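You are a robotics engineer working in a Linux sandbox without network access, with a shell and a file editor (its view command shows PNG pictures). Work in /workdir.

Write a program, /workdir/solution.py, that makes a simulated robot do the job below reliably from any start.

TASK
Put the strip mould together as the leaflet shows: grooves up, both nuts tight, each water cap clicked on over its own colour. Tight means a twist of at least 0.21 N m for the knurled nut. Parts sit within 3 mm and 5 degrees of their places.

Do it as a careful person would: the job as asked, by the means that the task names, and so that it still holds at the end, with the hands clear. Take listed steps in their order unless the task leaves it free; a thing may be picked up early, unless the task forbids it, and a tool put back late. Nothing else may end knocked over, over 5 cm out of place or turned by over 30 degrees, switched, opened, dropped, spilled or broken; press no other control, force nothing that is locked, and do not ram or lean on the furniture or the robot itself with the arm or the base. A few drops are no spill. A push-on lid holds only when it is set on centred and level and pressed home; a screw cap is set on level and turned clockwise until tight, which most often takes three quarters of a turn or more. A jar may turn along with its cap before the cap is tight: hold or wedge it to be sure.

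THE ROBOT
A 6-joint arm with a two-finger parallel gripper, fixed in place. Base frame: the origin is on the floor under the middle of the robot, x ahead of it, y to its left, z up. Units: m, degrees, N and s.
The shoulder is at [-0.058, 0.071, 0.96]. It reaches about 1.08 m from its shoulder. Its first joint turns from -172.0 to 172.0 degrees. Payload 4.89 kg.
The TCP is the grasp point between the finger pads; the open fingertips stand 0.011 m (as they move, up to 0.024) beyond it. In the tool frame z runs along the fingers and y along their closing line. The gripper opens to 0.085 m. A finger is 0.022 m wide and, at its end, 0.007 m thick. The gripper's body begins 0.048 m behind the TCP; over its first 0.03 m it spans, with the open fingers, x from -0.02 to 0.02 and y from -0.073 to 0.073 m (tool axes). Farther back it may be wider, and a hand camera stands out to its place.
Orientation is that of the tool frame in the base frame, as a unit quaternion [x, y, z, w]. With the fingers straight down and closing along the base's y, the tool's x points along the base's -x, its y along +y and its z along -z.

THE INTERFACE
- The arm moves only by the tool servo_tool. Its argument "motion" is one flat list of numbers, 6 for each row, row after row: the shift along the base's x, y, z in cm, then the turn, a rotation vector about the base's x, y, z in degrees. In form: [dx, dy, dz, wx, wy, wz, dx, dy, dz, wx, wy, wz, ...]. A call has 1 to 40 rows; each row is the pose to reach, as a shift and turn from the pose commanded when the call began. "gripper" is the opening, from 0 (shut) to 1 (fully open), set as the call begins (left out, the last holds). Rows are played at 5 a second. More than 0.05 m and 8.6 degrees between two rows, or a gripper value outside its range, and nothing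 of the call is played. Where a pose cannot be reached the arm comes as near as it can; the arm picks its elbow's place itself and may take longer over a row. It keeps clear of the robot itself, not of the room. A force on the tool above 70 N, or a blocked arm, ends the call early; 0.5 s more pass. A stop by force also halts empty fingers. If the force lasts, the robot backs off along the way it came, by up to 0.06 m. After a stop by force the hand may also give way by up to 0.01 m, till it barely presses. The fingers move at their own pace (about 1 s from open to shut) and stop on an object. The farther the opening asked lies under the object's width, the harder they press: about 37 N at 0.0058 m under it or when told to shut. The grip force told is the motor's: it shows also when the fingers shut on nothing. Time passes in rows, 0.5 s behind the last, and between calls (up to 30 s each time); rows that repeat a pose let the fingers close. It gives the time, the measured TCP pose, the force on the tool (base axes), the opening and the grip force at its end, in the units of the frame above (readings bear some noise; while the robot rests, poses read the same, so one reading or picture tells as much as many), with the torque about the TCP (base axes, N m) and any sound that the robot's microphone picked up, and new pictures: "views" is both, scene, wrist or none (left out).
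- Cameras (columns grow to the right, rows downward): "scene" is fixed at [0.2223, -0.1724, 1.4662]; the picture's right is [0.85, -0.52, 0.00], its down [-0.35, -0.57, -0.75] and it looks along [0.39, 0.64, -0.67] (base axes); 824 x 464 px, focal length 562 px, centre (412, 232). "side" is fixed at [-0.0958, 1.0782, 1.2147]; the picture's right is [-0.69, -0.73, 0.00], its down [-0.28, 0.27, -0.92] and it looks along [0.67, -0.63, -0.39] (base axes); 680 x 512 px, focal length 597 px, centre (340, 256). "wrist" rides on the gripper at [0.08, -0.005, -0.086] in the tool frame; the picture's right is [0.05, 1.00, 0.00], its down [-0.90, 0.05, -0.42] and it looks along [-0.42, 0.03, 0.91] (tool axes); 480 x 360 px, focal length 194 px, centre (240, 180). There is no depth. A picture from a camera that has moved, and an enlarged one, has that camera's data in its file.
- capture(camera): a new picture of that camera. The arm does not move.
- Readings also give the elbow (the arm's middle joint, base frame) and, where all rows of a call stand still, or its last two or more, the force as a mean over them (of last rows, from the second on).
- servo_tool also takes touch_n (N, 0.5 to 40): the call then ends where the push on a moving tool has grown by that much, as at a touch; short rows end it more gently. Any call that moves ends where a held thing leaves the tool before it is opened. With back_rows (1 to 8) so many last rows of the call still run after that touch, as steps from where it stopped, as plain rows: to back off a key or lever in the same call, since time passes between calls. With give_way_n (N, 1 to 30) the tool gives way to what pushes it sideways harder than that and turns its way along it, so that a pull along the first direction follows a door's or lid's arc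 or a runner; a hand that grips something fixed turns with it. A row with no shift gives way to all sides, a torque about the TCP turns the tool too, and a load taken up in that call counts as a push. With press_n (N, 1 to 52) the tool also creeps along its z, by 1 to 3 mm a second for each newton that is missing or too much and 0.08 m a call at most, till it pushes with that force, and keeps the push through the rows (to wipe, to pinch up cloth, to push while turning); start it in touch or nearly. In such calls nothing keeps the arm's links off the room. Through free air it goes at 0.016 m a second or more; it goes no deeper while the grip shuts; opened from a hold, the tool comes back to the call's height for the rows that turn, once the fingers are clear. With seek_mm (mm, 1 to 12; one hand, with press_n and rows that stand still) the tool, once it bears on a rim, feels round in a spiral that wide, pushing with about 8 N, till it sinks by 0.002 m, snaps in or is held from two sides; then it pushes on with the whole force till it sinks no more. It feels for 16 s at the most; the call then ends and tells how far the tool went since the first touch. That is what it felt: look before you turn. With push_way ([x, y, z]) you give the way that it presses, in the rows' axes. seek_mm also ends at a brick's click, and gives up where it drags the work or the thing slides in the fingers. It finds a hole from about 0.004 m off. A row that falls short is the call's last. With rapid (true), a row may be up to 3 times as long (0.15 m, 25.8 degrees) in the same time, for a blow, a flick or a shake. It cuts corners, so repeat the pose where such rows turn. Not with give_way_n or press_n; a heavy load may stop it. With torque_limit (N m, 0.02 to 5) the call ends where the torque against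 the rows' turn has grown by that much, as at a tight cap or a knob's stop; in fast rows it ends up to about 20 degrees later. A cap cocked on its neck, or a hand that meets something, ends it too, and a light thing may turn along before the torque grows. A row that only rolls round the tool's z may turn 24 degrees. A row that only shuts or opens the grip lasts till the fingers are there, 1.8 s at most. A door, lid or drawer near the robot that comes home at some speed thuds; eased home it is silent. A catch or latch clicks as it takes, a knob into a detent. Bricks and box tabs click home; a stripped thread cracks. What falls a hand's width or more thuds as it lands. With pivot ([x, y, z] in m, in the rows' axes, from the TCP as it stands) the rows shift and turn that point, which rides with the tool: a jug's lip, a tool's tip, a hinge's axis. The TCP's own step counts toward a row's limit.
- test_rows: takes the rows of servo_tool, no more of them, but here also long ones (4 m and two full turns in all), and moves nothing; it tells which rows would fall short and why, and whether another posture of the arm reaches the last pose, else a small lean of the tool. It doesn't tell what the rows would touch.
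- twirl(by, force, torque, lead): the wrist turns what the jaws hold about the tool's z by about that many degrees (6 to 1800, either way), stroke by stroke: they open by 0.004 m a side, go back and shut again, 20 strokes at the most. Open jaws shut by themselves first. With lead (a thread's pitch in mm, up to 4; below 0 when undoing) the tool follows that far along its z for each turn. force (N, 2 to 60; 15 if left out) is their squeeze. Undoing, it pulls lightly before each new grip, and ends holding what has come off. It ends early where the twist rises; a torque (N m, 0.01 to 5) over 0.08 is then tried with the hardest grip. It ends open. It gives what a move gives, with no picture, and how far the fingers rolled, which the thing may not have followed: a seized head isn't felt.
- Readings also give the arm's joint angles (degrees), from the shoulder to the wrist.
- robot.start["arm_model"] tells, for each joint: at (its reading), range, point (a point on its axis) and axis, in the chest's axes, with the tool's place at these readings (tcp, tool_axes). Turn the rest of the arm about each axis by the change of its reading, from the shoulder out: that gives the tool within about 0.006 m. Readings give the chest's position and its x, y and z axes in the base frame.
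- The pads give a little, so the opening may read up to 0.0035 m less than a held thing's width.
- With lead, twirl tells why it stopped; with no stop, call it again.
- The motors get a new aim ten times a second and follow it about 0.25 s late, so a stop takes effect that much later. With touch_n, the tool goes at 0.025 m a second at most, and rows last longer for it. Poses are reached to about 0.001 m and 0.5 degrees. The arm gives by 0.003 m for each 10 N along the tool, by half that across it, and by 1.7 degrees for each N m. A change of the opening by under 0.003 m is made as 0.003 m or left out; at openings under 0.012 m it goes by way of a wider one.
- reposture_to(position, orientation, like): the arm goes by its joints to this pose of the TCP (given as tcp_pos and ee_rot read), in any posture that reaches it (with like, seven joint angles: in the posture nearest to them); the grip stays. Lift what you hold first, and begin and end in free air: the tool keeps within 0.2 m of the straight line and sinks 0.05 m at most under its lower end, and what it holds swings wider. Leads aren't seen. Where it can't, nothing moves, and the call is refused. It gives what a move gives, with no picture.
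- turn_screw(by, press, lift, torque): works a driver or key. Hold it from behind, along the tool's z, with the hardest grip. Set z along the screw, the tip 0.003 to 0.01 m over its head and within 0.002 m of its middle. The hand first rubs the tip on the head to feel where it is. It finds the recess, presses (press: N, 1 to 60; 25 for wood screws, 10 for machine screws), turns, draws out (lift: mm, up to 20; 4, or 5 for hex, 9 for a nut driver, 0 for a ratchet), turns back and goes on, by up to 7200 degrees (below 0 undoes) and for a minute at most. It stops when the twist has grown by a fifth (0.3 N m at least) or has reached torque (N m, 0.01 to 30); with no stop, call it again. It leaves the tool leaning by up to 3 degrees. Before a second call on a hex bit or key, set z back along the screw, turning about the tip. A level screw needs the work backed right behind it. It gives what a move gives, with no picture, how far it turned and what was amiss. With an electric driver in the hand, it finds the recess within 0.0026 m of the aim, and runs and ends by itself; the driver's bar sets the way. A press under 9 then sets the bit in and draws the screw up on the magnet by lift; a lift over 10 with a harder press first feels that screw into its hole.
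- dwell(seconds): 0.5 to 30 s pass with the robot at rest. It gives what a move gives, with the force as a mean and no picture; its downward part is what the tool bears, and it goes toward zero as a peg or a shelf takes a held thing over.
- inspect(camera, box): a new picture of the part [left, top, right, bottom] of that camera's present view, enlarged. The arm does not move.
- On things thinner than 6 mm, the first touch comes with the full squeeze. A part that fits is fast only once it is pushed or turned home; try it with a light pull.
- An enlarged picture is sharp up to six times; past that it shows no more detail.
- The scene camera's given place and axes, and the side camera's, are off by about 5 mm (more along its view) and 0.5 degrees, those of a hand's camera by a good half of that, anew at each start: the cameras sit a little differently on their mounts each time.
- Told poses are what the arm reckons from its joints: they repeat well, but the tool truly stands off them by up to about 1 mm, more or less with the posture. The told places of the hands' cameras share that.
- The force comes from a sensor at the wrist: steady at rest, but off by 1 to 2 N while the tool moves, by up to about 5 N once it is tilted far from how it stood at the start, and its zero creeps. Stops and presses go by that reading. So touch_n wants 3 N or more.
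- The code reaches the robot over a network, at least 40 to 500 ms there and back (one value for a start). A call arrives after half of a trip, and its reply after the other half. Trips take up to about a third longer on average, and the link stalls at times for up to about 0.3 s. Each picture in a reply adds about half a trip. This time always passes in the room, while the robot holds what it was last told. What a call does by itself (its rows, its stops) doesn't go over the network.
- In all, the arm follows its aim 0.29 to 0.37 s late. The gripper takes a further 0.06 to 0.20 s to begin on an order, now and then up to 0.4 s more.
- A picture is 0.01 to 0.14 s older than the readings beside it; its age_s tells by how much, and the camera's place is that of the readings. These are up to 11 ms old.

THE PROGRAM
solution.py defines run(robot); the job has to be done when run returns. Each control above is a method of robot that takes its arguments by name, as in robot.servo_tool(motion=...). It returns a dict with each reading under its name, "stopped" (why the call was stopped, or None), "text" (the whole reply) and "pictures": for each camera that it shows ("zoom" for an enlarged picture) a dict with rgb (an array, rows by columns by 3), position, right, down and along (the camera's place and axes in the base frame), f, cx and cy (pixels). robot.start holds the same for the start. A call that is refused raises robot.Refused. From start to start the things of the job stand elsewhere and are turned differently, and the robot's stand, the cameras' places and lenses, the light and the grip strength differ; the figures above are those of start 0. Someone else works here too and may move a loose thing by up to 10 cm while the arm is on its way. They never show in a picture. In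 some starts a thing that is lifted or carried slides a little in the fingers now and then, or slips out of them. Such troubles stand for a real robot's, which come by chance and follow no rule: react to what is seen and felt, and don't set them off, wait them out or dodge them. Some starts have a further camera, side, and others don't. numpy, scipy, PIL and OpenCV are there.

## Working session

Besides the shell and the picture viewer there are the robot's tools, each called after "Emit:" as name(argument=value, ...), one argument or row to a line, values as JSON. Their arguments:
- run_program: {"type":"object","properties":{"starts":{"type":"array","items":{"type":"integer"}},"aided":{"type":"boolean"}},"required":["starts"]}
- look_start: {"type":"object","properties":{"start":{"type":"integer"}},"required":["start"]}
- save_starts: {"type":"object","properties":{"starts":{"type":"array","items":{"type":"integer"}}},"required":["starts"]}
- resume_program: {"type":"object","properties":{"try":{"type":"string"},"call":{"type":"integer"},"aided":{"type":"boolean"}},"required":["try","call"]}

Start 0 reads:
clock: 0.0
tcp_pos: [0.2081, 0.5066, 1.0565]
ee_rot: [0.001, 1.0, 0.0, -0.001]
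wrist_force: [0.0, 0.0, 0.0]
torque: [0.0, 0.0, 0.0]
width: 0.0851
grip_force: 0.1
joint angles: [59.0, 3.8, 0.0, 98.8, 102.6, 89.9, 59.0]
elbow: [0.068, 0.028, 1.3841]
chest position: [-0.0001, -0.0002, 0.96]
chest axes: [[1.0, 0.0, 0.0], [0.0, 1.0, 0.0], [0.0, 0.0, 1.0]]
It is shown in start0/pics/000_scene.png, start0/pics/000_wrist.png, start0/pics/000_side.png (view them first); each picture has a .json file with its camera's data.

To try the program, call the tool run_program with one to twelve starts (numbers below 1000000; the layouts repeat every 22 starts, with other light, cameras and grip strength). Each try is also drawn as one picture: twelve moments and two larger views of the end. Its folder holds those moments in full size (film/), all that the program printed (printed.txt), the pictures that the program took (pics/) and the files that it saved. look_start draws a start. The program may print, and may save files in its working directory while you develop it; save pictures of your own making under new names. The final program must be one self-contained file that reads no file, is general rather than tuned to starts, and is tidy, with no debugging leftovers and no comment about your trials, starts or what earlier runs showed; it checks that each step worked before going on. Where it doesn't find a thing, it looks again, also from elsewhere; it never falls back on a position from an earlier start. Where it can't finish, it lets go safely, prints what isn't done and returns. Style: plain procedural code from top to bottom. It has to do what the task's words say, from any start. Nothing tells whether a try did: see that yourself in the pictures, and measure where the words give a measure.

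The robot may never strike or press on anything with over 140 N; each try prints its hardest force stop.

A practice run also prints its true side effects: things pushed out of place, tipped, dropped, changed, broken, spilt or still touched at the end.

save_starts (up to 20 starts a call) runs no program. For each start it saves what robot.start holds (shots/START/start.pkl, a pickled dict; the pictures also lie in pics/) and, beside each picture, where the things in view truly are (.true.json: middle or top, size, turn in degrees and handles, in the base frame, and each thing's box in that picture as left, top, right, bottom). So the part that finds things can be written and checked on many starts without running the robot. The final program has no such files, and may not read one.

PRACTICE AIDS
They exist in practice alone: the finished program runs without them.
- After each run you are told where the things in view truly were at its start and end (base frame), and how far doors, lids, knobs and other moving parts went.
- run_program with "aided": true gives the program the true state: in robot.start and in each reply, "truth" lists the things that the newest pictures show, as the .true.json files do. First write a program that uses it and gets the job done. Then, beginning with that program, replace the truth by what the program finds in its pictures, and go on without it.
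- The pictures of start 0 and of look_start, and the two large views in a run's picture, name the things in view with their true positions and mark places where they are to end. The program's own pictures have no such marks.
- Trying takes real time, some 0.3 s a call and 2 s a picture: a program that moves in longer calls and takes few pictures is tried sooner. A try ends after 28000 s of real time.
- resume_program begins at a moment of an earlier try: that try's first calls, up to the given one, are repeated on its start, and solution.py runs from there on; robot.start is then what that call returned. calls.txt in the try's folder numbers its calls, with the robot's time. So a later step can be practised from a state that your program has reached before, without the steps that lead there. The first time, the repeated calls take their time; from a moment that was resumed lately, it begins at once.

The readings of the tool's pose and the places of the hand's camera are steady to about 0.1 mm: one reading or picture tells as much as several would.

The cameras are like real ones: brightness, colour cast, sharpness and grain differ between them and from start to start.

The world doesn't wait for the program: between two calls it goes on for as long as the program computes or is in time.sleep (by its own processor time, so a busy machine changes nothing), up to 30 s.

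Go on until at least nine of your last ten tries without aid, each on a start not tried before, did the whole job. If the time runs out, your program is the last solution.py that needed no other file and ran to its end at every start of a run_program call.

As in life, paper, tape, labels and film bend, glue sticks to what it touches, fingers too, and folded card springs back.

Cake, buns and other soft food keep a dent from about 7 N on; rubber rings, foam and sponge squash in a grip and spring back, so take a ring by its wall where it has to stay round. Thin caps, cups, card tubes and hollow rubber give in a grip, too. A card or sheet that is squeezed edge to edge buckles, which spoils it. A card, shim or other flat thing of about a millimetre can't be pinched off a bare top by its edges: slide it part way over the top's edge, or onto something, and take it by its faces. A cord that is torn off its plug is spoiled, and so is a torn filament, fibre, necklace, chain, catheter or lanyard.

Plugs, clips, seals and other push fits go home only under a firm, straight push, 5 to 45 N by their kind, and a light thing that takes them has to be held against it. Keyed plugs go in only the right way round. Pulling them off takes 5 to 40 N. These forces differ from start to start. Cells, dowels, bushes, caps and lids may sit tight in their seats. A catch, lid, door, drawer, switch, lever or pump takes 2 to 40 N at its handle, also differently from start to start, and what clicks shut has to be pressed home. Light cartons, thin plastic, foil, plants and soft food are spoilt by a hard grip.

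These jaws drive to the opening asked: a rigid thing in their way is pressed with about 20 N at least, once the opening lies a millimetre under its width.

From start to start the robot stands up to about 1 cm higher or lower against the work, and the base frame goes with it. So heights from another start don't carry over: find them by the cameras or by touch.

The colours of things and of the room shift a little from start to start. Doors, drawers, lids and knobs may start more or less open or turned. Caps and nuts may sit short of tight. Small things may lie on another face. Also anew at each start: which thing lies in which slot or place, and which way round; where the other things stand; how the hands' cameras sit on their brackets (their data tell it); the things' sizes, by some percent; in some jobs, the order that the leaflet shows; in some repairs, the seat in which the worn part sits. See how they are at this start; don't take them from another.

```bash
cd /workdir && ls -laR . | head -50 && for f in start0/pics/*.json; do echo $f; cat $f; echo; done; nproc; free -g; python3 -V
```

```text
.:
total 16
drwxr-xr-x  4 agent agent 4096 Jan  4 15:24 .
drwxr-xr-x 22 root  root  4096 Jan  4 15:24 ..
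drwxr-xr-x  2 agent agent 4096 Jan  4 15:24 pics
drwxr-xr-x  3 agent agent 4096 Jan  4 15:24 start0

./pics:
total 8
drwxr-xr-x 2 agent agent 4096 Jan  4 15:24 .
drwxr-xr-x 4 agent agent 4096 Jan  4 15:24 ..

./start0:
total 12
drwxr-xr-x 3 agent agent 4096 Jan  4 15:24 .
drwxr-xr-x 4 agent agent 4096 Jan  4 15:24 ..
drwxr-xr-x 2 agent agent 4096 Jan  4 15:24 pics

./start0/pics:
total 1144
drwxr-xr-x 2 agent agent   4096 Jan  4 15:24 .
drwxr-xr-x 3 agent agent   4096 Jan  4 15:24 ..
-rw-r--r-- 1 agent agent    199 Jan  1  1970 000_scene.json
-rw-r--r-- 1 agent agent 473734 Jan  1  1970 000_scene.png
-rw-r--r-- 1 agent agent    200 Jan  1  1970 000_side.json
-rw-r--r-- 1 agent agent 446517 Jan  1  1970 000_side.png
-rw-r--r-- 1 agent agent    197 Jan  1  1970 000_wrist.json
-rw-r--r-- 1 agent agent 224315 Jan  1  1970 000_wrist.png
start0/pics/000_scene.json
{"position": [0.2223, -0.1724, 1.4662], "right": [0.8529, -0.5221, 0.0], "down": [-0.3481, -0.5687, -0.7453], "along": [0.3891, 0.6356, -0.6668], "f": 561.7, "cx": 412.0, "cy": 232.0, "age_s": 0.038}
start0/pics/000_side.json
{"position": [-0.0958, 1.0782, 1.2147], "right": [-0.6862, -0.7274, 0.0], "down": [-0.2821, 0.2662, -0.9217], "along": [0.6704, -0.6325, -0.3879], "f": 596.8, "cx": 340.0, "cy": 256.0, "age_s": 0.039}
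start0/pics/000_wrist.json
{"position": [0.1287, 0.502, 1.1429], "right": [-0.0519, 0.9986, 0.0031], "down": [0.9062, 0.0458, 0.4203], "along": [0.4195, 0.0246, -0.9074], "f": 194.1, "cx": 240.0, "cy": 180.0, "age_s": 0.044}
2
               total        used        free      shared  buff/cache   available
Mem:               3           0           3           0           0           3
Swap:              0           0           0
Python 3.13.15
```

View /workdir/start0/pics/000_scene.png

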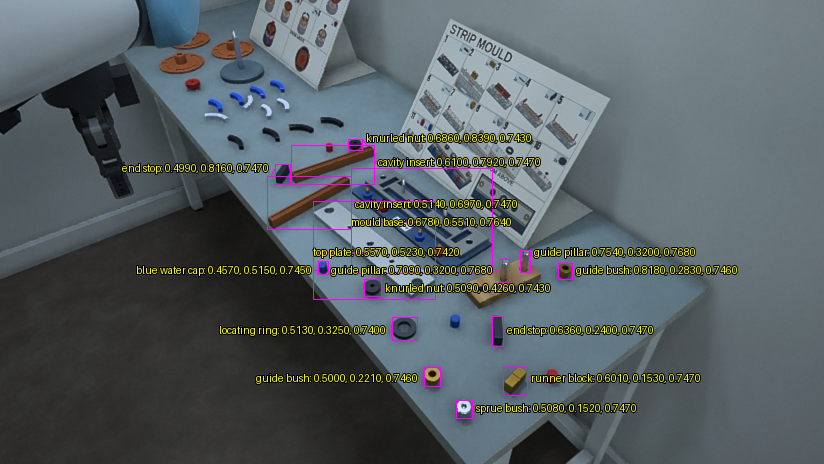

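View /workdir/start0/pics/000_wrist.png

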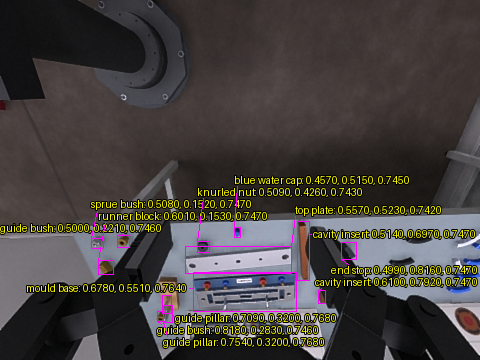

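View /workdir/start0/pics/000_side.png

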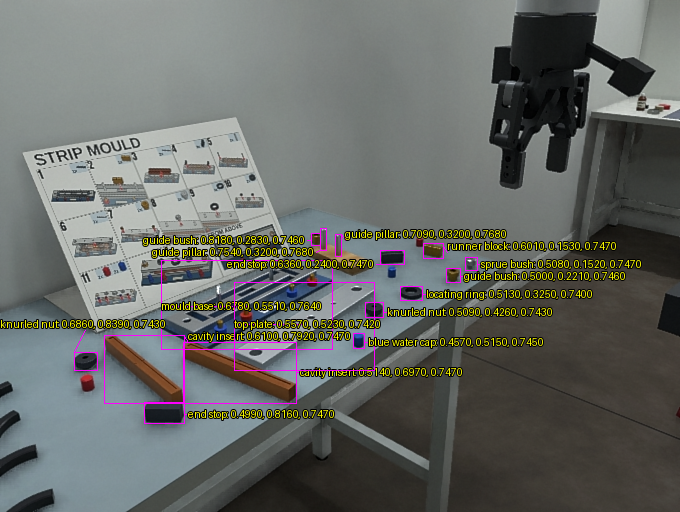

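Emit:
save_starts(
  starts=[0,1,2,3,4,5,6,7,8,9,10,11],
)

```text
shots/0: start.pkl, pics/000_scene.true.json, pics/000_wrist.true.json, pics/000_side.true.json
shots/1: start.pkl, pics/000_scene.true.json, pics/000_wrist.true.json, pics/000_side.true.json
shots/2: start.pkl, pics/000_scene.true.json, pics/000_wrist.true.json, pics/000_side.true.json
shots/3: start.pkl, pics/000_scene.true.json, pics/000_wrist.true.json, pics/000_side.true.json
shots/4: start.pkl, pics/000_scene.true.json, pics/000_wrist.true.json, pics/000_side.true.json
shots/5: start.pkl, pics/000_scene.true.json, pics/000_wrist.true.json, pics/000_side.true.json
shots/6: start.pkl, pics/000_scene.true.json, pics/000_wrist.true.json, pics/000_side.true.json
shots/7: start.pkl, pics/000_scene.true.json, pics/000_wrist.true.json, pics/000_side.true.json
shots/8: start.pkl, pics/000_scene.true.json, pics/000_wrist.true.json, pics/000_side.true.json
shots/9: start.pkl, pics/000_scene.true.json, pics/000_wrist.true.json, pics/000_side.true.json
shots/10: start.pkl, pics/000_scene.true.json, pics/000_wrist.true.json, pics/000_side.true.json
shots/11: start.pkl, pics/000_scene.true.json, pics/000_wrist.true.json, pics/000_side.true.json
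```

```bash
cd /workdir && ls -R shots | head -40; cat shots/0/pics/*scene.true.json; python3 -c "
import pickle
d=pickle.load(open('shots/0/start.pkl','rb'))
for k,v in d.items():
    if k!='pictures': print(k,repr(v))
"; pip list 2>/dev/null; which gcc g++ cc
```

```text
shots:
0
1
10
11
2
3
4
5
6
7
8
9

shots/0:
pics
start.pkl

shots/0/pics:
000_scene.json
000_scene.png
000_scene.true.json
000_side.json
000_side.png
000_side.true.json
000_wrist.json
000_wrist.png
000_wrist.true.json

shots/1:
pics
start.pkl

shots/1/pics:
000_scene.json
000_scene.png
000_scene.true.json
000_side.json
000_side.png
000_side.true.json
{"time_s": 0.0, "things": [{"name": "mould base", "centre": [0.678, 0.551, 0.764], "size": [0.304, 0.11, 0.057], "yaw": -81.0, "tilt": 0, "foot_top_z": [0.736, 0.793], "box": [351, 168, 492, 273]}, {"name": "guide pillar", "centre": [0.709, 0.32, 0.768], "size": [0.012, 0.012, 0.057], "yaw": 48.0, "tilt": 0, "foot_top_z": [0.74, 0.797], "box": [499, 259, 509, 282]}, {"name": "cavity insert", "centre": [0.514, 0.697, 0.747], "size": [0.194, 0.016, 0.022], "yaw": 13.0, "tilt": 0, "foot_top_z": [0.736, 0.758], "box": [267, 176, 351, 229]}, {"name": "end stop", "centre": [0.499, 0.816, 0.747], "size": [0.014, 0.044, 0.022], "yaw": 135.0, "tilt": 0, "foot_top_z": [0.736, 0.758], "box": [275, 164, 290, 184]}, {"name": "guide bush", "centre": [0.818, 0.283, 0.746], "size": [0.024, 0.024, 0.02], "yaw": 88.0, "tilt": 0, "foot_top_z": [0.736, 0.756], "box": [558, 263, 572, 279]}, {"name": "guide pillar", "centre": [0.754, 0.32, 0.768], "size": [0.012, 0.012, 0.057], "yaw": -172.0, "tilt": 0, "foot_top_z": [0.74, 0.797], "box": [520, 250, 530, 272]}, {"name": "cavity insert", "centre": [0.61, 0.792, 0.747], "size": [0.194, 0.016, 0.022], "yaw": 1.0, "tilt": 0, "foot_top_z":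 [0.736, 0.758], "box": [291, 145, 374, 184]}, {"name": "end stop", "centre": [0.636, 0.24, 0.747], "size": [0.014, 0.044, 0.022], "yaw": -35.0, "tilt": 0, "foot_top_z": [0.736, 0.758], "box": [492, 316, 503, 346]}, {"name": "guide bush", "centre": [0.5, 0.221, 0.746], "size": [0.024, 0.024, 0.02], "yaw": 93.0, "tilt": 0, "foot_top_z": [0.736, 0.756], "box": [424, 367, 440, 386]}, {"name": "runner block", "centre": [0.601, 0.153, 0.747], "size": [0.036, 0.014, 0.022], "yaw": -165.0, "tilt": 0, "foot_top_z": [0.736, 0.758], "box": [503, 367, 527, 395]}, {"name": "top plate", "centre": [0.557, 0.523, 0.742], "size": [0.292, 0.056, 0.012], "yaw": -79.0, "tilt": 0, "foot_top_z": [0.736, 0.748], "box": [313, 201, 435, 299]}, {"name": "sprue bush", "centre": [0.508, 0.152, 0.747], "size": [0.022, 0.022, 0.022], "yaw": -14.0, "tilt": 0, "foot_top_z": [0.736, 0.758], "box": [456, 400, 472, 418]}, {"name": "locating ring", "centre": [0.513, 0.325, 0.74], "size": [0.04, 0.04, 0.009], "yaw": -64.0, "tilt": 0, "foot_top_z": [0.736, 0.745], "box": [392, 317, 417, 340]}, {"name": "knurled nut", "centre": [0.509, 0.426, 0.743], "size": [0.03, 0.03, 0.015], "yaw": 128.0, "tilt": 0, "foot_top_z": [0.736, 0.751], "box": [364, 279, 381, 296]}, {"name": "knurled nut", "centre": [0.686, 0.839, 0.743], "size": [0.03, 0.03, 0.015], "yaw": -16.0, "tilt": 0, "foot_top_z": [0.736, 0.751], "box": [348, 139, 362, 150]}, {"name": "blue water cap", "centre": [0.457, 0.515, 0.745], "size": [0.016, 0.016, 0.018], "yaw": -88.0, "tilt": 0, "foot_top_z": [0.736, 0.754], "box": [318, 261, 328, 274]}]}stopped None
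text 'clock: 0.0\ntcp_pos: [0.2081, 0.5066, 1.0565]\nee_rot: [0.001, 1.0, 0.0, -0.001]\nwrist_force: [0.0, 0.0, 0.0]\ntorque: [0.0, 0.0, 0.0]\nwidth: 0.0851\ngrip_force: 0.1\njoint angles: [59.0, 3.8, 0.0, 98.8, 102.6, 89.9, 59.0]\nelbow: [0.068, 0.028, 1.3841]\nchest position: [-0.0001, -0.0002, 0.96]\nchest axes: [[1.0, 0.0, 0.0], [0.0, 1.0, 0.0], [0.0, 0.0, 1.0]]'
clock 0.0
tcp_pos [0.2081, 0.5066, 1.0565]
ee_rot [0.001, 1.0, 0.0, -0.001]
wrist_force [0.0, 0.0, 0.0]
torque [0.0, 0.0, 0.0]
width 0.0851
grip_force 0.1
joint angles [59.0, 3.8, 0.0, 98.8, 102.6, 89.9, 59.0]
elbow [0.068, 0.028, 1.3841]
chest position [-0.0001, -0.0002, 0.96]
chest axes [[1.0, 0.0, 0.0], [0.0, 1.0, 0.0], [0.0, 0.0, 1.0]]
arm_model {'at': [58.97, 3.77, 0.0, 98.81, 102.55, 89.94, 59.03], 'range': [[-170.0, 170.0], [-95.0, 112.0], [0.0, 0.0], [2.0, 164.0], [-66.0, 273.0], [-170.0, 170.0], [-175.0, 175.0]], 'point': [[0.06, 0.0, 0.0], [-0.0583, 0.0711, 0.0], [-0.0583, 0.0711, 0.0], [0.0684, 0.0276, 0.4241], [0.2656, 0.3554, 0.3387], [0.1568, 0.4209, 0.3387], [0.2082, 0.5066, 0.2386]], 'axis': [[0.0, 0.0, 1.0], [-0.8569, 0.5154, 0.0], [0.0, 0.0, 0.0], [-0.8569, 0.5154, 0.0], [0.8569, -0.5154, 0.0], [-0.5154, -0.8569, 0.0006], [-0.0011, 0.0, -1.0]], 'slides': [False, False, False, False, False, False, False], 'tcp': [0.2081, 0.5066, 0.0966], 'tool_axes': [[-1.0, 0.001, 0.0011], [0.001, 1.0, 0.0], [-0.0011, 0.0, -1.0]]}which: no gcc in (/usr/local/sbin:/usr/local/bin:/usr/sbin:/usr/bin:/sbin:/bin)
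which: no g++ in (/usr/local/sbin:/usr/local/bin:/usr/sbin:/usr/bin:/sbin:/bin)
which: no cc in (/usr/local/sbin:/usr/local/bin:/usr/sbin:/usr/bin:/sbin:/bin)
```

```bash
cd /workdir && python3 -c "
import cv2,numpy,scipy,PIL;print(cv2.__version__,numpy.__version__,scipy.__version__,PIL.__version__)
import pkgutil;print([m.name for m in pkgutil.iter_modules() if 'site-packages' in str(m.module_finder)])
"
python3 -c "
import cv2,numpy as np
for j in range(2):
    ims=[cv2.imread(f'shots/{i}/pics/000_scene.png') for i in range(j*6,j*6+6)]
    print([i.shape for i in ims])
    ims=[cv2.resize(i,(824,464)) for i in ims]
    cv2.imwrite(f'pics/m{j}.png',np.vstack([np.hstack(ims[k*2:k*2+2]) for k in range(3)]))
"
python3 -c "
import json,pickle
for i in range(12):
    d=pickle.load(open(f'shots/{i}/start.pkl','rb'))
    print(i,d['tcp_pos'],d['ee_rot'],d['joint angles'],{k:(v['rgb'].shape,round(v['f'])) for k,v in d['pictures'].items()})
    T={}
    for c in ['scene','wrist','side']:
        for t in json.load(open(f'shots/{i}/pics/000_{c}.true.json'))['things']:
            T[(t['name'],tuple(t['centre']))]=t
    for k in sorted(T):
        t=T[k]
        if i<4 or t['name'] in('mould base',) or t['tilt']!=0: print('   ',t['name'],t['centre'],t['size'],t['yaw'],t['tilt'],t['foot_top_z'],[x for x in t if x not in('name','centre','size','yaw','tilt','foot_top_z','box')])
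"
```

```text
4.12.0 2.3.5 1.16.1 12.3.0
['OpenGL', 'PIL', 'absl', 'etils', 'fsspec', 'glfw', 'importlib_resources', 'mujoco', 'numpy', 'scipy', 'typing_extensions', 'zipp']
[(464, 824, 3), (464, 824, 3), (464, 824, 3), (464, 824, 3), (464, 824, 3), (464, 824, 3)]
[(464, 824, 3), (464, 824, 3), (464, 824, 3), (464, 824, 3), (464, 824, 3), (464, 824, 3)]
0 [0.2081, 0.5066, 1.0565] [0.001, 1.0, 0.0, -0.001] [59.0, 3.8, 0.0, 98.8, 102.6, 89.9, 59.0] {'scene': ((464, 824, 3), 562), 'wrist': ((360, 480, 3), 194), 'side': ((512, 680, 3), 597)}
    blue water cap [0.457, 0.515, 0.745] [0.016, 0.016, 0.018] -88.0 0 [0.736, 0.754] []
    cavity insert [0.514, 0.697, 0.747] [0.194, 0.016, 0.022] 13.0 0 [0.736, 0.758] []
    cavity insert [0.61, 0.792, 0.747] [0.194, 0.016, 0.022] 1.0 0 [0.736, 0.758] []
    end stop [0.499, 0.816, 0.747] [0.014, 0.044, 0.022] 135.0 0 [0.736, 0.758] []
    end stop [0.636, 0.24, 0.747] [0.014, 0.044, 0.022] -35.0 0 [0.736, 0.758] []
    guide bush [0.5, 0.221, 0.746] [0.024, 0.024, 0.02] 93.0 0 [0.736, 0.756] []
    guide bush [0.818, 0.283, 0.746] [0.024, 0.024, 0.02] 88.0 0 [0.736, 0.756] []
    guide pillar [0.709, 0.32, 0.768] [0.012, 0.012, 0.057] 48.0 0 [0.74, 0.797] []
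    guide pillar [0.754, 0.32, 0.768] [0.012, 0.012, 0.057] -172.0 0 [0.74, 0.797] []
    knurled nut [0.509, 0.426, 0.743] [0.03, 0.03, 0.015] 128.0 0 [0.736, 0.751] []
    knurled nut [0.686, 0.839, 0.743] [0.03, 0.03, 0.015] -16.0 0 [0.736, 0.751] []
    locating ring [0.513, 0.325, 0.74] [0.04, 0.04, 0.009] -64.0 0 [0.736, 0.745] []
    mould base [0.678, 0.551, 0.764] [0.304, 0.11, 0.057] -81.0 0 [0.736, 0.793] []
    runner block [0.601, 0.153, 0.747] [0.036, 0.014, 0.022] -165.0 0 [0.736, 0.758] []
    sprue bush [0.508, 0.152, 0.747] [0.022, 0.022, 0.022] -14.0 0 [0.736, 0.758] []
    top plate [0.557, 0.523, 0.742] [0.292, 0.056, 0.012] -79.0 0 [0.736, 0.748] []
1 [0.5187, 0.1353, 1.0673] [0.0, 1.0, 0.0, 0.0] [0.1, -3.5, 0.0, 104.5, 101.0, 90.0, 0.1] {'scene': ((464, 824, 3), 484), 'wrist': ((360, 480, 3), 169), 'side': ((512, 680, 3), 703)}
    blue water cap [0.546, -0.153, 0.758] [0.015, 0.015, 0.017] -144.0 0 [0.749, 0.766] []
    cavity insert [0.692, 0.055, 0.759] [0.18, 0.015, 0.02] -135.0 0 [0.749, 0.769] []
    cavity insert [0.907, 0.059, 0.759] [0.18, 0.015, 0.02] 139.0 0 [0.749, 0.769] []
    end stop [0.448, -0.303, 0.759] [0.013, 0.041, 0.02] -66.0 0 [0.749, 0.769] []
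    end stop [0.634, -0.391, 0.759] [0.013, 0.041, 0.02] -60.0 0 [0.749, 0.769] []
    guide bush [0.666, -0.491, 0.758] [0.022, 0.022, 0.019] 1.0 0 [0.749, 0.768] []
    guide bush [0.681, -0.383, 0.758] [0.022, 0.022, 0.019] 134.0 0 [0.749, 0.768] []
    guide pillar [0.638, -0.271, 0.779] [0.011, 0.011, 0.053] 31.0 0 [0.753, 0.806] []
    guide pillar [0.658, -0.307, 0.779] [0.011, 0.011, 0.053] -86.0 0 [0.753, 0.806] []
    knurled nut [0.482, -0.198, 0.756] [0.028, 0.028, 0.014] 96.0 0 [0.749, 0.763] []
    knurled nut [0.912, 0.28, 0.756] [0.028, 0.028, 0.014] 75.0 0 [0.749, 0.763] []
    locating ring [1.113, 0.008, 0.753] [0.037, 0.037, 0.008] 110.0 0 [0.749, 0.757] []
    mould base [0.785, -0.094, 0.775] [0.282, 0.102, 0.053] -138.0 0 [0.749, 0.802] []
    runner block [0.584, -0.437, 0.759] [0.033, 0.013, 0.02] -51.0 0 [0.749, 0.769] []
    sprue bush [0.426, -0.234, 0.759] [0.02, 0.02, 0.02] -58.0 0 [0.749, 0.769] []
    top plate [0.693, -0.042, 0.755] [0.271, 0.052, 0.011] -135.0 0 [0.749, 0.76] []
2 [0.5606, 0.0022, 1.0718] [0.0, 1.0, 0.0, 0.0] [-15.3, -0.4, 0.0, 100.9, 100.5, 90.0, -15.2] {'scene': ((464, 824, 3), 558), 'wrist': ((360, 480, 3), 163), 'side': ((512, 680, 3), 703)}
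    blue water cap [0.688, -0.05, 0.747] [0.016, 0.016, 0.019] -27.0 0 [0.738, 0.757] []
    cavity insert [0.736, 0.593, 0.749] [0.198, 0.016, 0.022] 174.0 0 [0.738, 0.76] []
    cavity insert [0.878, 0.678, 0.749] [0.198, 0.016, 0.022] -3.0 0 [0.738, 0.76] []
    end stop [0.557, 0.58, 0.749] [0.014, 0.045, 0.022] 122.0 0 [0.738, 0.76] []
    end stop [0.657, -0.017, 0.749] [0.014, 0.045, 0.022] 150.0 0 [0.738, 0.76] []
    guide bush [0.545, 0.509, 0.748] [0.025, 0.025, 0.02] -50.0 0 [0.738, 0.758] []
    guide bush [0.618, -0.078, 0.748] [0.025, 0.025, 0.02] 150.0 0 [0.738, 0.758] []
    guide pillar [0.712, 0.058, 0.771] [0.012, 0.012, 0.058] 38.0 0 [0.742, 0.8] []
    guide pillar [0.758, 0.056, 0.771] [0.012, 0.012, 0.058] 174.0 0 [0.742, 0.8] []
    knurled nut [0.573, 0.142, 0.745] [0.031, 0.031, 0.015] -176.0 0 [0.738, 0.753] []
    knurled nut [0.912, -0.021, 0.745] [0.031, 0.031, 0.015] -170.0 0 [0.738, 0.753] []
    locating ring [0.83, -0.012, 0.742] [0.041, 0.041, 0.009] -88.0 0 [0.738, 0.747] []
    mould base [0.732, 0.304, 0.767] [0.311, 0.112, 0.058] -101.0 0 [0.738, 0.796] []
    runner block [0.532, 0.229, 0.749] [0.037, 0.014, 0.022] -147.0 0 [0.738, 0.76] []
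    sprue bush [0.577, 0.065, 0.749] [0.022, 0.022, 0.022] 114.0 0 [0.738, 0.76] []
    top plate [0.614, 0.32, 0.744] [0.298, 0.057, 0.012] -94.0 0 [0.738, 0.75] []
3 [0.5369, -0.0346, 0.9818] [-0.001, 1.0, 0.0, 0.0] [-20.5, 0.2, 0.0, 114.1, 114.3, 89.9, -20.5] {'scene': ((464, 824, 3), 540), 'wrist': ((360, 480, 3), 186), 'side': ((512, 680, 3), 703)}
    blue water cap [0.566, 0.179, 0.752] [0.016, 0.016, 0.018] 6.0 0 [0.743, 0.762] []
    cavity insert [0.465, 0.474, 0.754] [0.193, 0.016, 0.022] -90.0 0 [0.743, 0.765] []
    cavity insert [0.599, 0.562, 0.754] [0.193, 0.016, 0.022] 30.0 0 [0.743, 0.765] []
    end stop [0.615, 0.678, 0.754] [0.014, 0.044, 0.022] -171.0 0 [0.743, 0.765] []
    end stop [0.74, 0.738, 0.754] [0.014, 0.044, 0.022] 26.0 0 [0.743, 0.765] []
    guide bush [0.532, -0.014, 0.753] [0.024, 0.024, 0.02] 14.0 0 [0.743, 0.763] []
    guide bush [0.742, 0.033, 0.753] [0.024, 0.024, 0.02] 108.0 0 [0.743, 0.763] []
    guide pillar [0.627, 0.086, 0.775] [0.012, 0.012, 0.057] -98.0 0 [0.747, 0.804] []
    guide pillar [0.672, 0.08, 0.775] [0.012, 0.012, 0.057] -98.0 0 [0.747, 0.804] []
    knurled nut [0.472, -0.009, 0.751] [0.03, 0.03, 0.015] 166.0 0 [0.743, 0.758] []
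    knurled nut [0.501, -0.074, 0.751] [0.03, 0.03, 0.015] -90.0 0 [0.743, 0.758] []
    locating ring [0.517, 0.087, 0.748] [0.04, 0.04, 0.009] -162.0 0 [0.743, 0.752] []
    mould base [0.672, 0.312, 0.772] [0.303, 0.11, 0.057] -93.0 0 [0.743, 0.8] []
    runner block [0.502, 0.717, 0.754] [0.036, 0.014, 0.022] 104.0 0 [0.743, 0.765] []
    sprue bush [0.582, -0.043, 0.754] [0.022, 0.022, 0.022] -99.0 0 [0.743, 0.765] []
    top plate [0.516, 0.322, 0.749] [0.291, 0.056, 0.012] -92.0 0 [0.743, 0.755] []
4 [0.6347, -0.0374, 1.0828] [0.0, 1.0, -0.001, 0.001] [-17.2, 9.7, 0.0, 88.3, 98.1, 90.1, -17.2] {'scene': ((464, 824, 3), 565), 'wrist': ((360, 480, 3), 192), 'side': ((512, 680, 3), 570)}
    mould base [0.764, 0.403, 0.772] [0.311, 0.113, 0.058] -94.0 0 [0.743, 0.801] []
5 [0.597, 0.1467, 1.0] [0.001, 1.0, 0.0, -0.001] [1.4, 9.9, 0.0, 100.4, 110.3, 90.0, 1.5] {'scene': ((464, 824, 3), 533), 'wrist': ((360, 480, 3), 164), 'side': ((512, 680, 3), 703)}
    mould base [0.707, 0.505, 0.777] [0.306, 0.111, 0.057] -99.0 0 [0.748, 0.806] []
6 [0.3885, 0.5139, 1.0756] [-0.001, 1.0, 0.0, 0.0] [44.7, 14.6, 0.0, 83.3, 97.9, 90.0, 44.7] {'scene': ((464, 824, 3), 637), 'wrist': ((360, 480, 3), 189), 'side': ((512, 680, 3), 671)}
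    mould base [0.67, 0.382, 0.774] [0.292, 0.106, 0.055] -84.0 0 [0.747, 0.802] []
7 [0.554, 0.0798, 1.0384] [0.0, 1.0, -0.001, 0.0] [-6.3, 0.6, 0.0, 104.8, 105.4, 90.1, -6.3] {'scene': ((464, 824, 3), 556), 'wrist': ((360, 480, 3), 175), 'side': ((512, 680, 3), 691)}
    mould base [0.686, 0.443, 0.761] [0.311, 0.113, 0.058] -93.0 0 [0.732, 0.79] []
8 [0.4342, -0.0859, 1.018] [-0.001, 1.0, 0.0, 0.0] [-33.3, -15.9, 0.0, 122.0, 106.0, 90.0, -33.4] {'scene': ((464, 824, 3), 628), 'wrist': ((360, 480, 3), 159), 'side': ((512, 680, 3), 703)}
    mould base [0.625, 0.464, 0.778] [0.307, 0.111, 0.058] -88.0 0 [0.749, 0.807] []
9 [0.3271, 0.5439, 1.0452] [0.0, 1.0, 0.0, 0.0] [51.1, 14.7, 0.0, 87.7, 102.4, 90.0, 51.1] {'scene': ((464, 824, 3), 636), 'wrist': ((360, 480, 3), 192), 'side': ((512, 680, 3), 703)}
    mould base [0.652, 0.332, 0.77] [0.308, 0.111, 0.058] -99.0 0 [0.741, 0.799] []
10 [0.5532, -0.0906, 1.0729] [0.0, 1.0, 0.0, 0.0] [-25.9, -0.4, 0.0, 100.7, 100.3, 90.0, -25.9] {'scene': ((464, 824, 3), 590), 'wrist': ((360, 480, 3), 195), 'side': ((512, 680, 3), 703)}
    mould base [0.619, 0.419, 0.771] [0.316, 0.114, 0.059] -83.0 0 [0.742, 0.801] []
11 [0.6159, -0.1643, 1.0548] [0.001, 1.0, 0.0, 0.001] [-29.9, 10.8, 0.0, 91.1, 102.0, 90.0, -29.8] {'scene': ((464, 824, 3), 576), 'wrist': ((360, 480, 3), 163), 'side': ((512, 680, 3), 703)}
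    mould base [0.724, 0.336, 0.767] [0.313, 0.113, 0.059] -89.0 0 [0.738, 0.797] []
```

View /workdir/pics/m0.png

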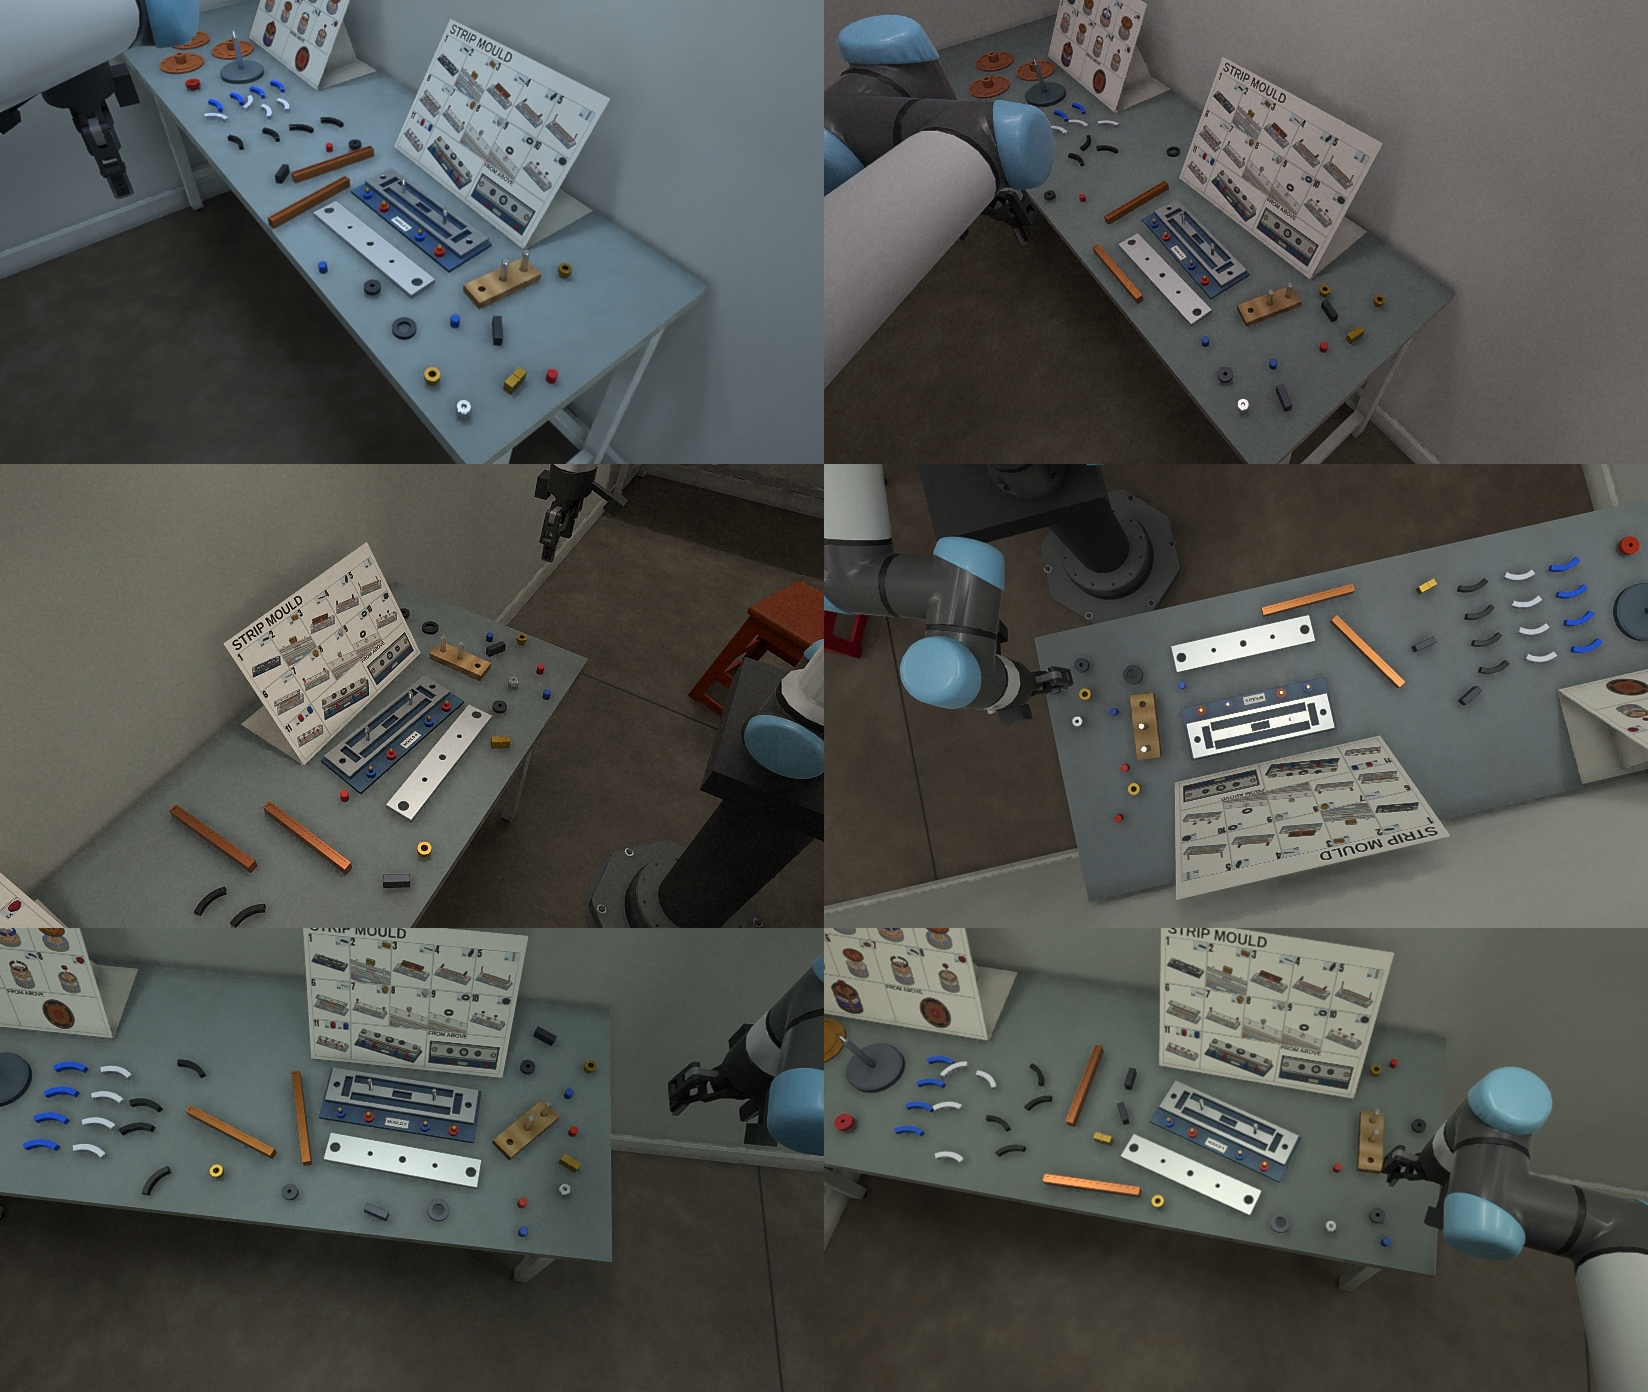

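View /workdir/pics/m1.png

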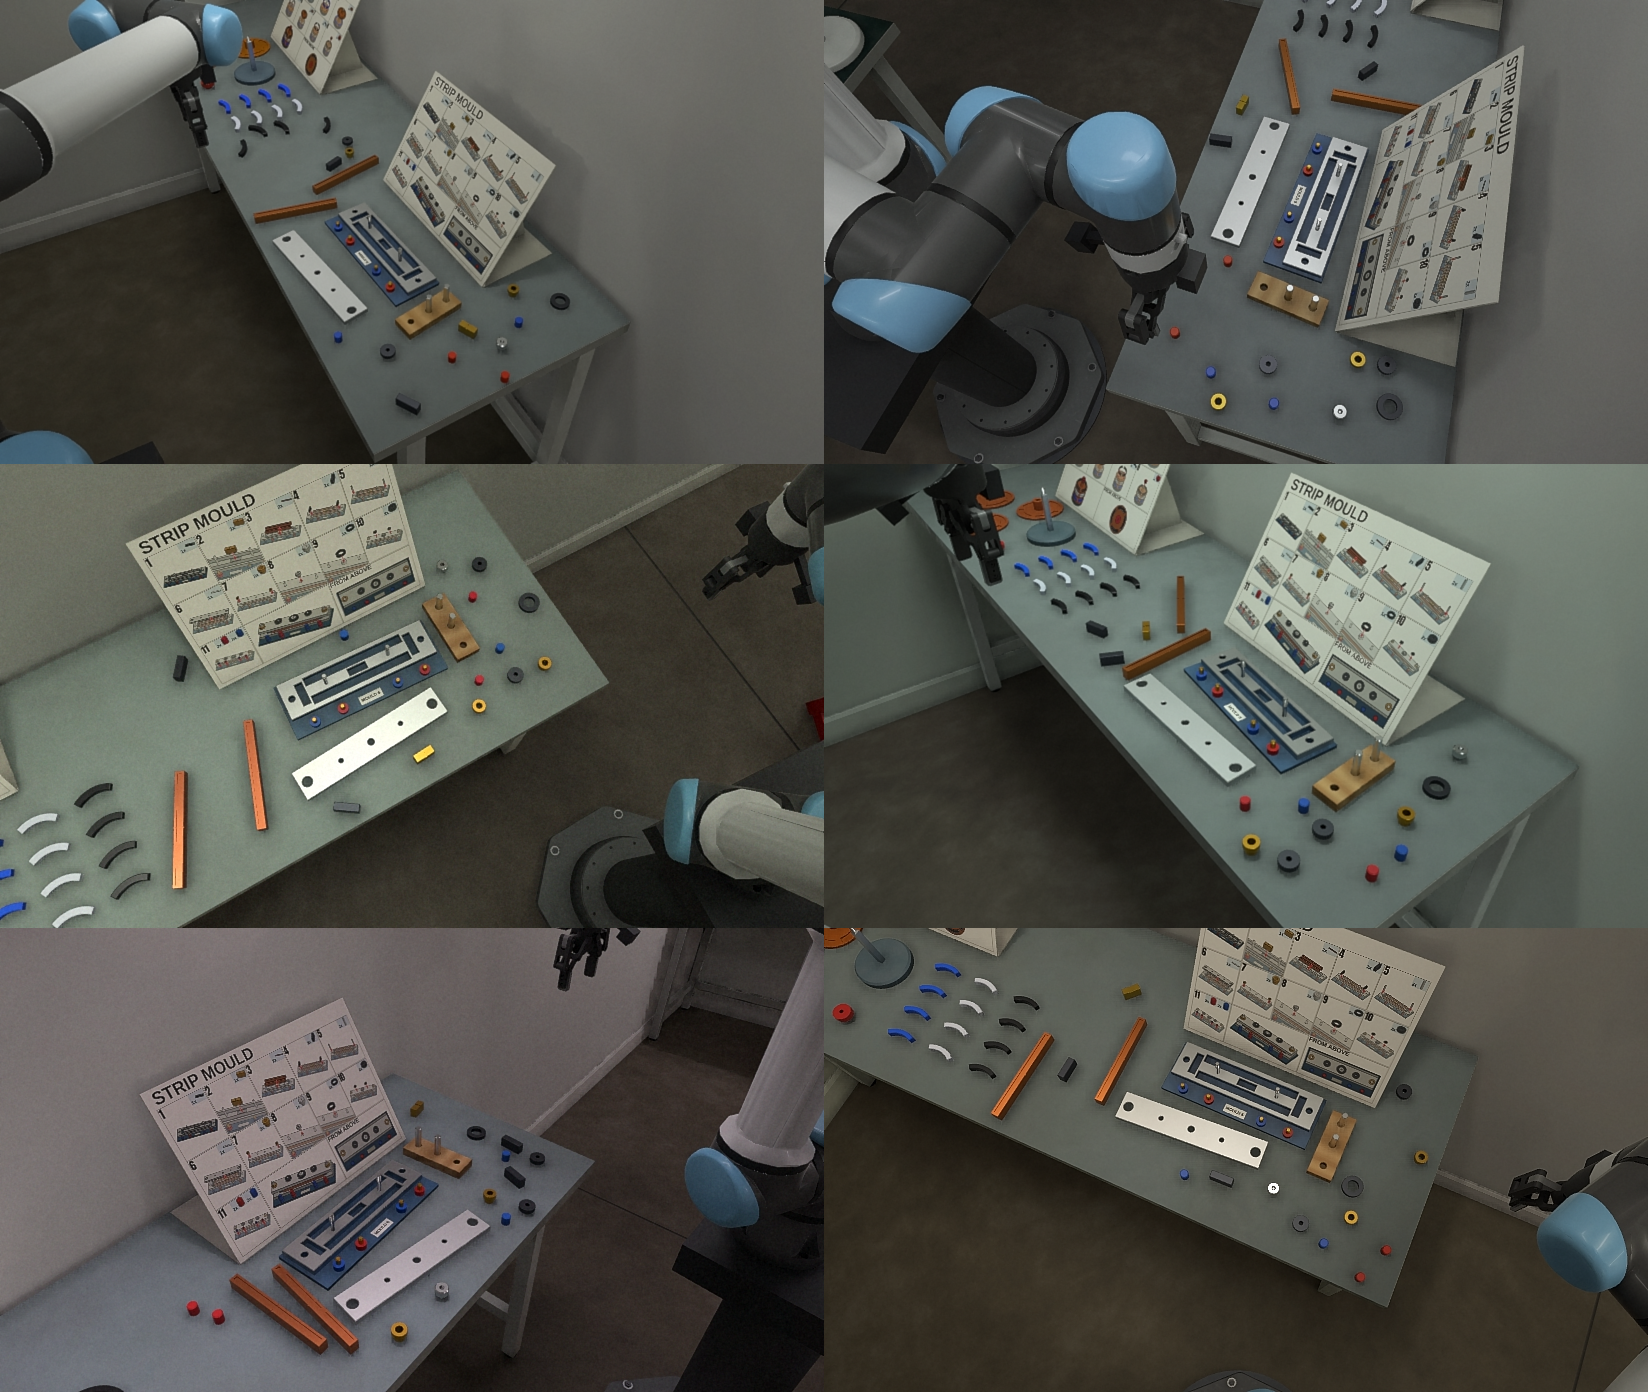

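```bash
cd /workdir && cat > solution.py <<'E'
import numpy as np, cv2, time
def run(robot):
    for b in [(20,110,290,340),(30,130,150,220),(130,120,250,210),(40,190,160,280),(140,170,270,260),(70,230,200,330),(150,250,340,360),(60,320,300,430),(290,220,500,320)]:
        r=robot.inspect(camera='side',box=list(b))
        print(r['text'], {k:(v['rgb'].shape,v['f'],v['cx'],v['cy']) for k,v in r['pictures'].items()})
    for b in [(340,160,500,280),(350,260,580,430),(390,10,620,250),(410,130,560,250)]:
        r=robot.inspect(camera='scene',box=list(b))
        print(r['text'], {k:(v['rgb'].shape,v['f'],v['cx'],v['cy']) for k,v in r['pictures'].items()})
    for b in [(180,230,320,335),(0,0,480,360),(200,260,260,305)]:
        r=robot.inspect(camera='wrist',box=list(b))
        print(r, {k:(v['rgb'].shape,v['f'],v['cx'],v['cy']) for k,v in r['pictures'].items()})
E
```

```text
(no output)
```

Emit:
run_program(
  starts=[0],
  aided=true,
)

```text
start 0: the program ran to its end; ended at 3 s after 16 calls; force stops 0; side effects: none; picture: runs/002_start0/film.png
truly, at the start (base frame, m): mould base middle [0.678, 0.551, 0.764], turned -81.0 degrees; guide pillar middle [0.709, 0.32, 0.768], turned 48.0 degrees; cavity insert middle [0.514, 0.697, 0.747], turned 13.0 degrees; end stop middle [0.499, 0.816, 0.747], turned 135.0 degrees; guide bush middle [0.818, 0.283, 0.746], turned 88.0 degrees; guide pillar middle [0.754, 0.32, 0.768], turned -172.0 degrees; cavity insert middle [0.61, 0.792, 0.747], turned 1.0 degrees; end stop middle [0.636, 0.24, 0.747], turned -35.0 degrees; guide bush middle [0.5, 0.221, 0.746], turned 93.0 degrees; runner block middle [0.601, 0.153, 0.747], turned -165.0 degrees; top plate middle [0.557, 0.523, 0.742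], turned -79.0 degrees; sprue bush middle [0.508, 0.152, 0.747], turned -14.0 degrees; locating ring middle [0.513, 0.325, 0.74], turned -64.0 degrees; knurled nut middle [0.509, 0.426, 0.743], turned 128.0 degrees; knurled nut middle [0.686, 0.839, 0.743], turned -16.0 degrees; blue water cap middle [0.457, 0.515, 0.745], turned -88.0 degrees
truly, at the end (base frame, m): mould base middle [0.678, 0.551, 0.764], turned -81.0 degrees; guide pillar middle [0.709, 0.32, 0.768], turned 48.0 degrees; cavity insert middle [0.514, 0.697, 0.747], turned 13.0 degrees; end stop middle [0.499, 0.816, 0.747], turned 135.0 degrees; guide bush middle [0.818, 0.283, 0.746], turned 88.0 degrees; guide pillar middle [0.754, 0.32, 0.768], turned -172.0 degrees; cavity insert middle [0.61, 0.792, 0.747], turned 1.0 degrees; end stop middle [0.636, 0.24, 0.747], turned -35.0 degrees; guide bush middle [0.5, 0.221, 0.746], turned 93.0 degrees; runner block middle [0.601, 0.153, 0.747], turned -165.0 degrees; top plate middle [0.557, 0.523, 0.742], turned -79.0 degrees; sprue bush middle [0.508, 0.152, 0.747], turned -14.0 degrees; locating ring middle [0.513, 0.325, 0.74], turned -64.0 degrees; knurled nut middle [0.509, 0.426, 0.743], turned 128.0 degrees; knurled nut middle [0.686, 0.839, 0.743], turned -16.0 degrees; blue water cap middle [0.457, 0.515, 0.745], turned -88.0 degrees
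8]}, {'name': 'guide bush', 'centre': [0.5, 0.221, 0.746], 'size': [0.024, 0.024, 0.02], 'yaw': 93.0, 'tilt': 0, 'foot_top_z': [0.736, 0.756]}, {'name': 'runner block', 'centre': [0.601, 0.153, 0.747], 'size': [0.036, 0.014, 0.022], 'yaw': -165.0, 'tilt': 0, 'foot_top_z': [0.736, 0.758]}, {'name': 'top plate', 'centre': [0.557, 0.523, 0.742], 'size': [0.292, 0.056, 0.012], 'yaw': -79.0, 'tilt': 0, 'foot_top_z': [0.736, 0.748]}, {'name': 'sprue bush', 'centre': [0.508, 0.152, 0.747], 'size': [0.022, 0.022, 0.022], 'yaw': -14.0, 'tilt': 0, 'foot_top_z': [0.736, 0.758]}, {'name': 'locating ring', 'centre': [0.513, 0.325, 0.74], 'size': [0.04, 0.04, 0.009], 'yaw': -64.0, 'tilt': 0, 'foot_top_z': [0.736, 0.745]}, {'name': 'knurled nut', 'centre': [0.509, 0.426, 0.743], 'size': [0.03, 0.03, 0.015], 'yaw': 128.0, 'tilt': 0, 'foot_top_z': [0.736, 0.751]}, {'name': 'knurled nut', 'centre': [0.686, 0.839, 0.743], 'size': [0.03, 0.03, 0.015], 'yaw': -16.0, 'tilt': 0, 'foot_top_z': [0.736, 0.751]}, {'name': 'blue water cap', 'centre': [0.457, 0.515, 0.745], 'size': [0.016, 0.016, 0.018], 'yaw': -88.0, 'tilt': 0, 'foot_top_z': [0.736, 0.754]}], 'pictures': {'zoom': {'position': array([0.1287, 0.502 , 1.1429]), 'right': array([-0.0519,  0.9986,  0.003 ]), 'down': array([0.9062, 0.0459, 0.4202]), 'along': array([ 0.4195,  0.0245, -0.9074]), 'f': 1552.4, 'cx': 320.0, 'cy': -640.0, 'age_s': 0.035, 'rgb': array([[[135, 146, 151],
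        [138, 149, 153],
        [140, 149, 154],
        ...,
        [ 41,  49,  52],
        [ 46,  53,  56],
        [ 49,  57,  60]],

       [[138, 147, 152],
        [139, 148, 154],
        [139, 148, 153],
        ...,
        [ 56,  64,  68],
        [ 45,  52,  56],
        [ 39,  47,  50]],

       [[138, 147, 153],
        [138, 147, 152],
        [139, 148, 153],
        ...,
        [ 88,  96, 101],
        [ 74,  83,  86],
        [ 70,  78,  82]],

       ...,

       [[ 90,  96,  97],
        [ 90,  96,  97],
        [ 91,  97,  98],
        ...,
        [ 96, 112, 119],
        [ 96, 113, 119],
        [ 98, 115, 121]],

       [[ 91,  97,  98],
        [ 91,  97,  98],
        [ 92,  98,  99],
        ...,
        [ 98, 115, 120],
        [ 98, 114, 120],
        [ 98, 114, 120]],

       [[ 90,  96,  96],
        [ 92,  98,  99],
        [ 92,  98, 100],
        ...,
        [ 99, 116, 120],
        [ 97, 114, 119],
        [ 97, 115, 121]]], shape=(360, 480, 3), dtype=uint8)}}} {'zoom': ((360, 480, 3), 1552.4, 320.0, -640.0)}
```

Emit:
save_starts(
  starts=[12,13,14,15,16,17,18,19,20,21],
)

```text
shots/12: start.pkl, pics/000_scene.true.json, pics/000_wrist.true.json, pics/000_side.true.json
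shots/13: start.pkl, pics/000_scene.true.json, pics/000_wrist.true.json, pics/000_side.true.json
shots/14: start.pkl, pics/000_scene.true.json, pics/000_wrist.true.json, pics/000_side.true.json
shots/15: start.pkl, pics/000_scene.true.json, pics/000_wrist.true.json, pics/000_side.true.json
shots/16: start.pkl, pics/000_scene.true.json, pics/000_wrist.true.json, pics/000_side.true.json
shots/17: start.pkl, pics/000_scene.true.json, pics/000_wrist.true.json, pics/000_side.true.json
shots/18: start.pkl, pics/000_scene.true.json, pics/000_wrist.true.json, pics/000_side.true.json
shots/19: start.pkl, pics/000_scene.true.json, pics/000_wrist.true.json, pics/000_side.true.json
shots/20: start.pkl, pics/000_scene.true.json, pics/000_wrist.true.json, pics/000_side.true.json
shots/21: start.pkl, pics/000_scene.true.json, pics/000_wrist.true.json, pics/000_side.true.json
```

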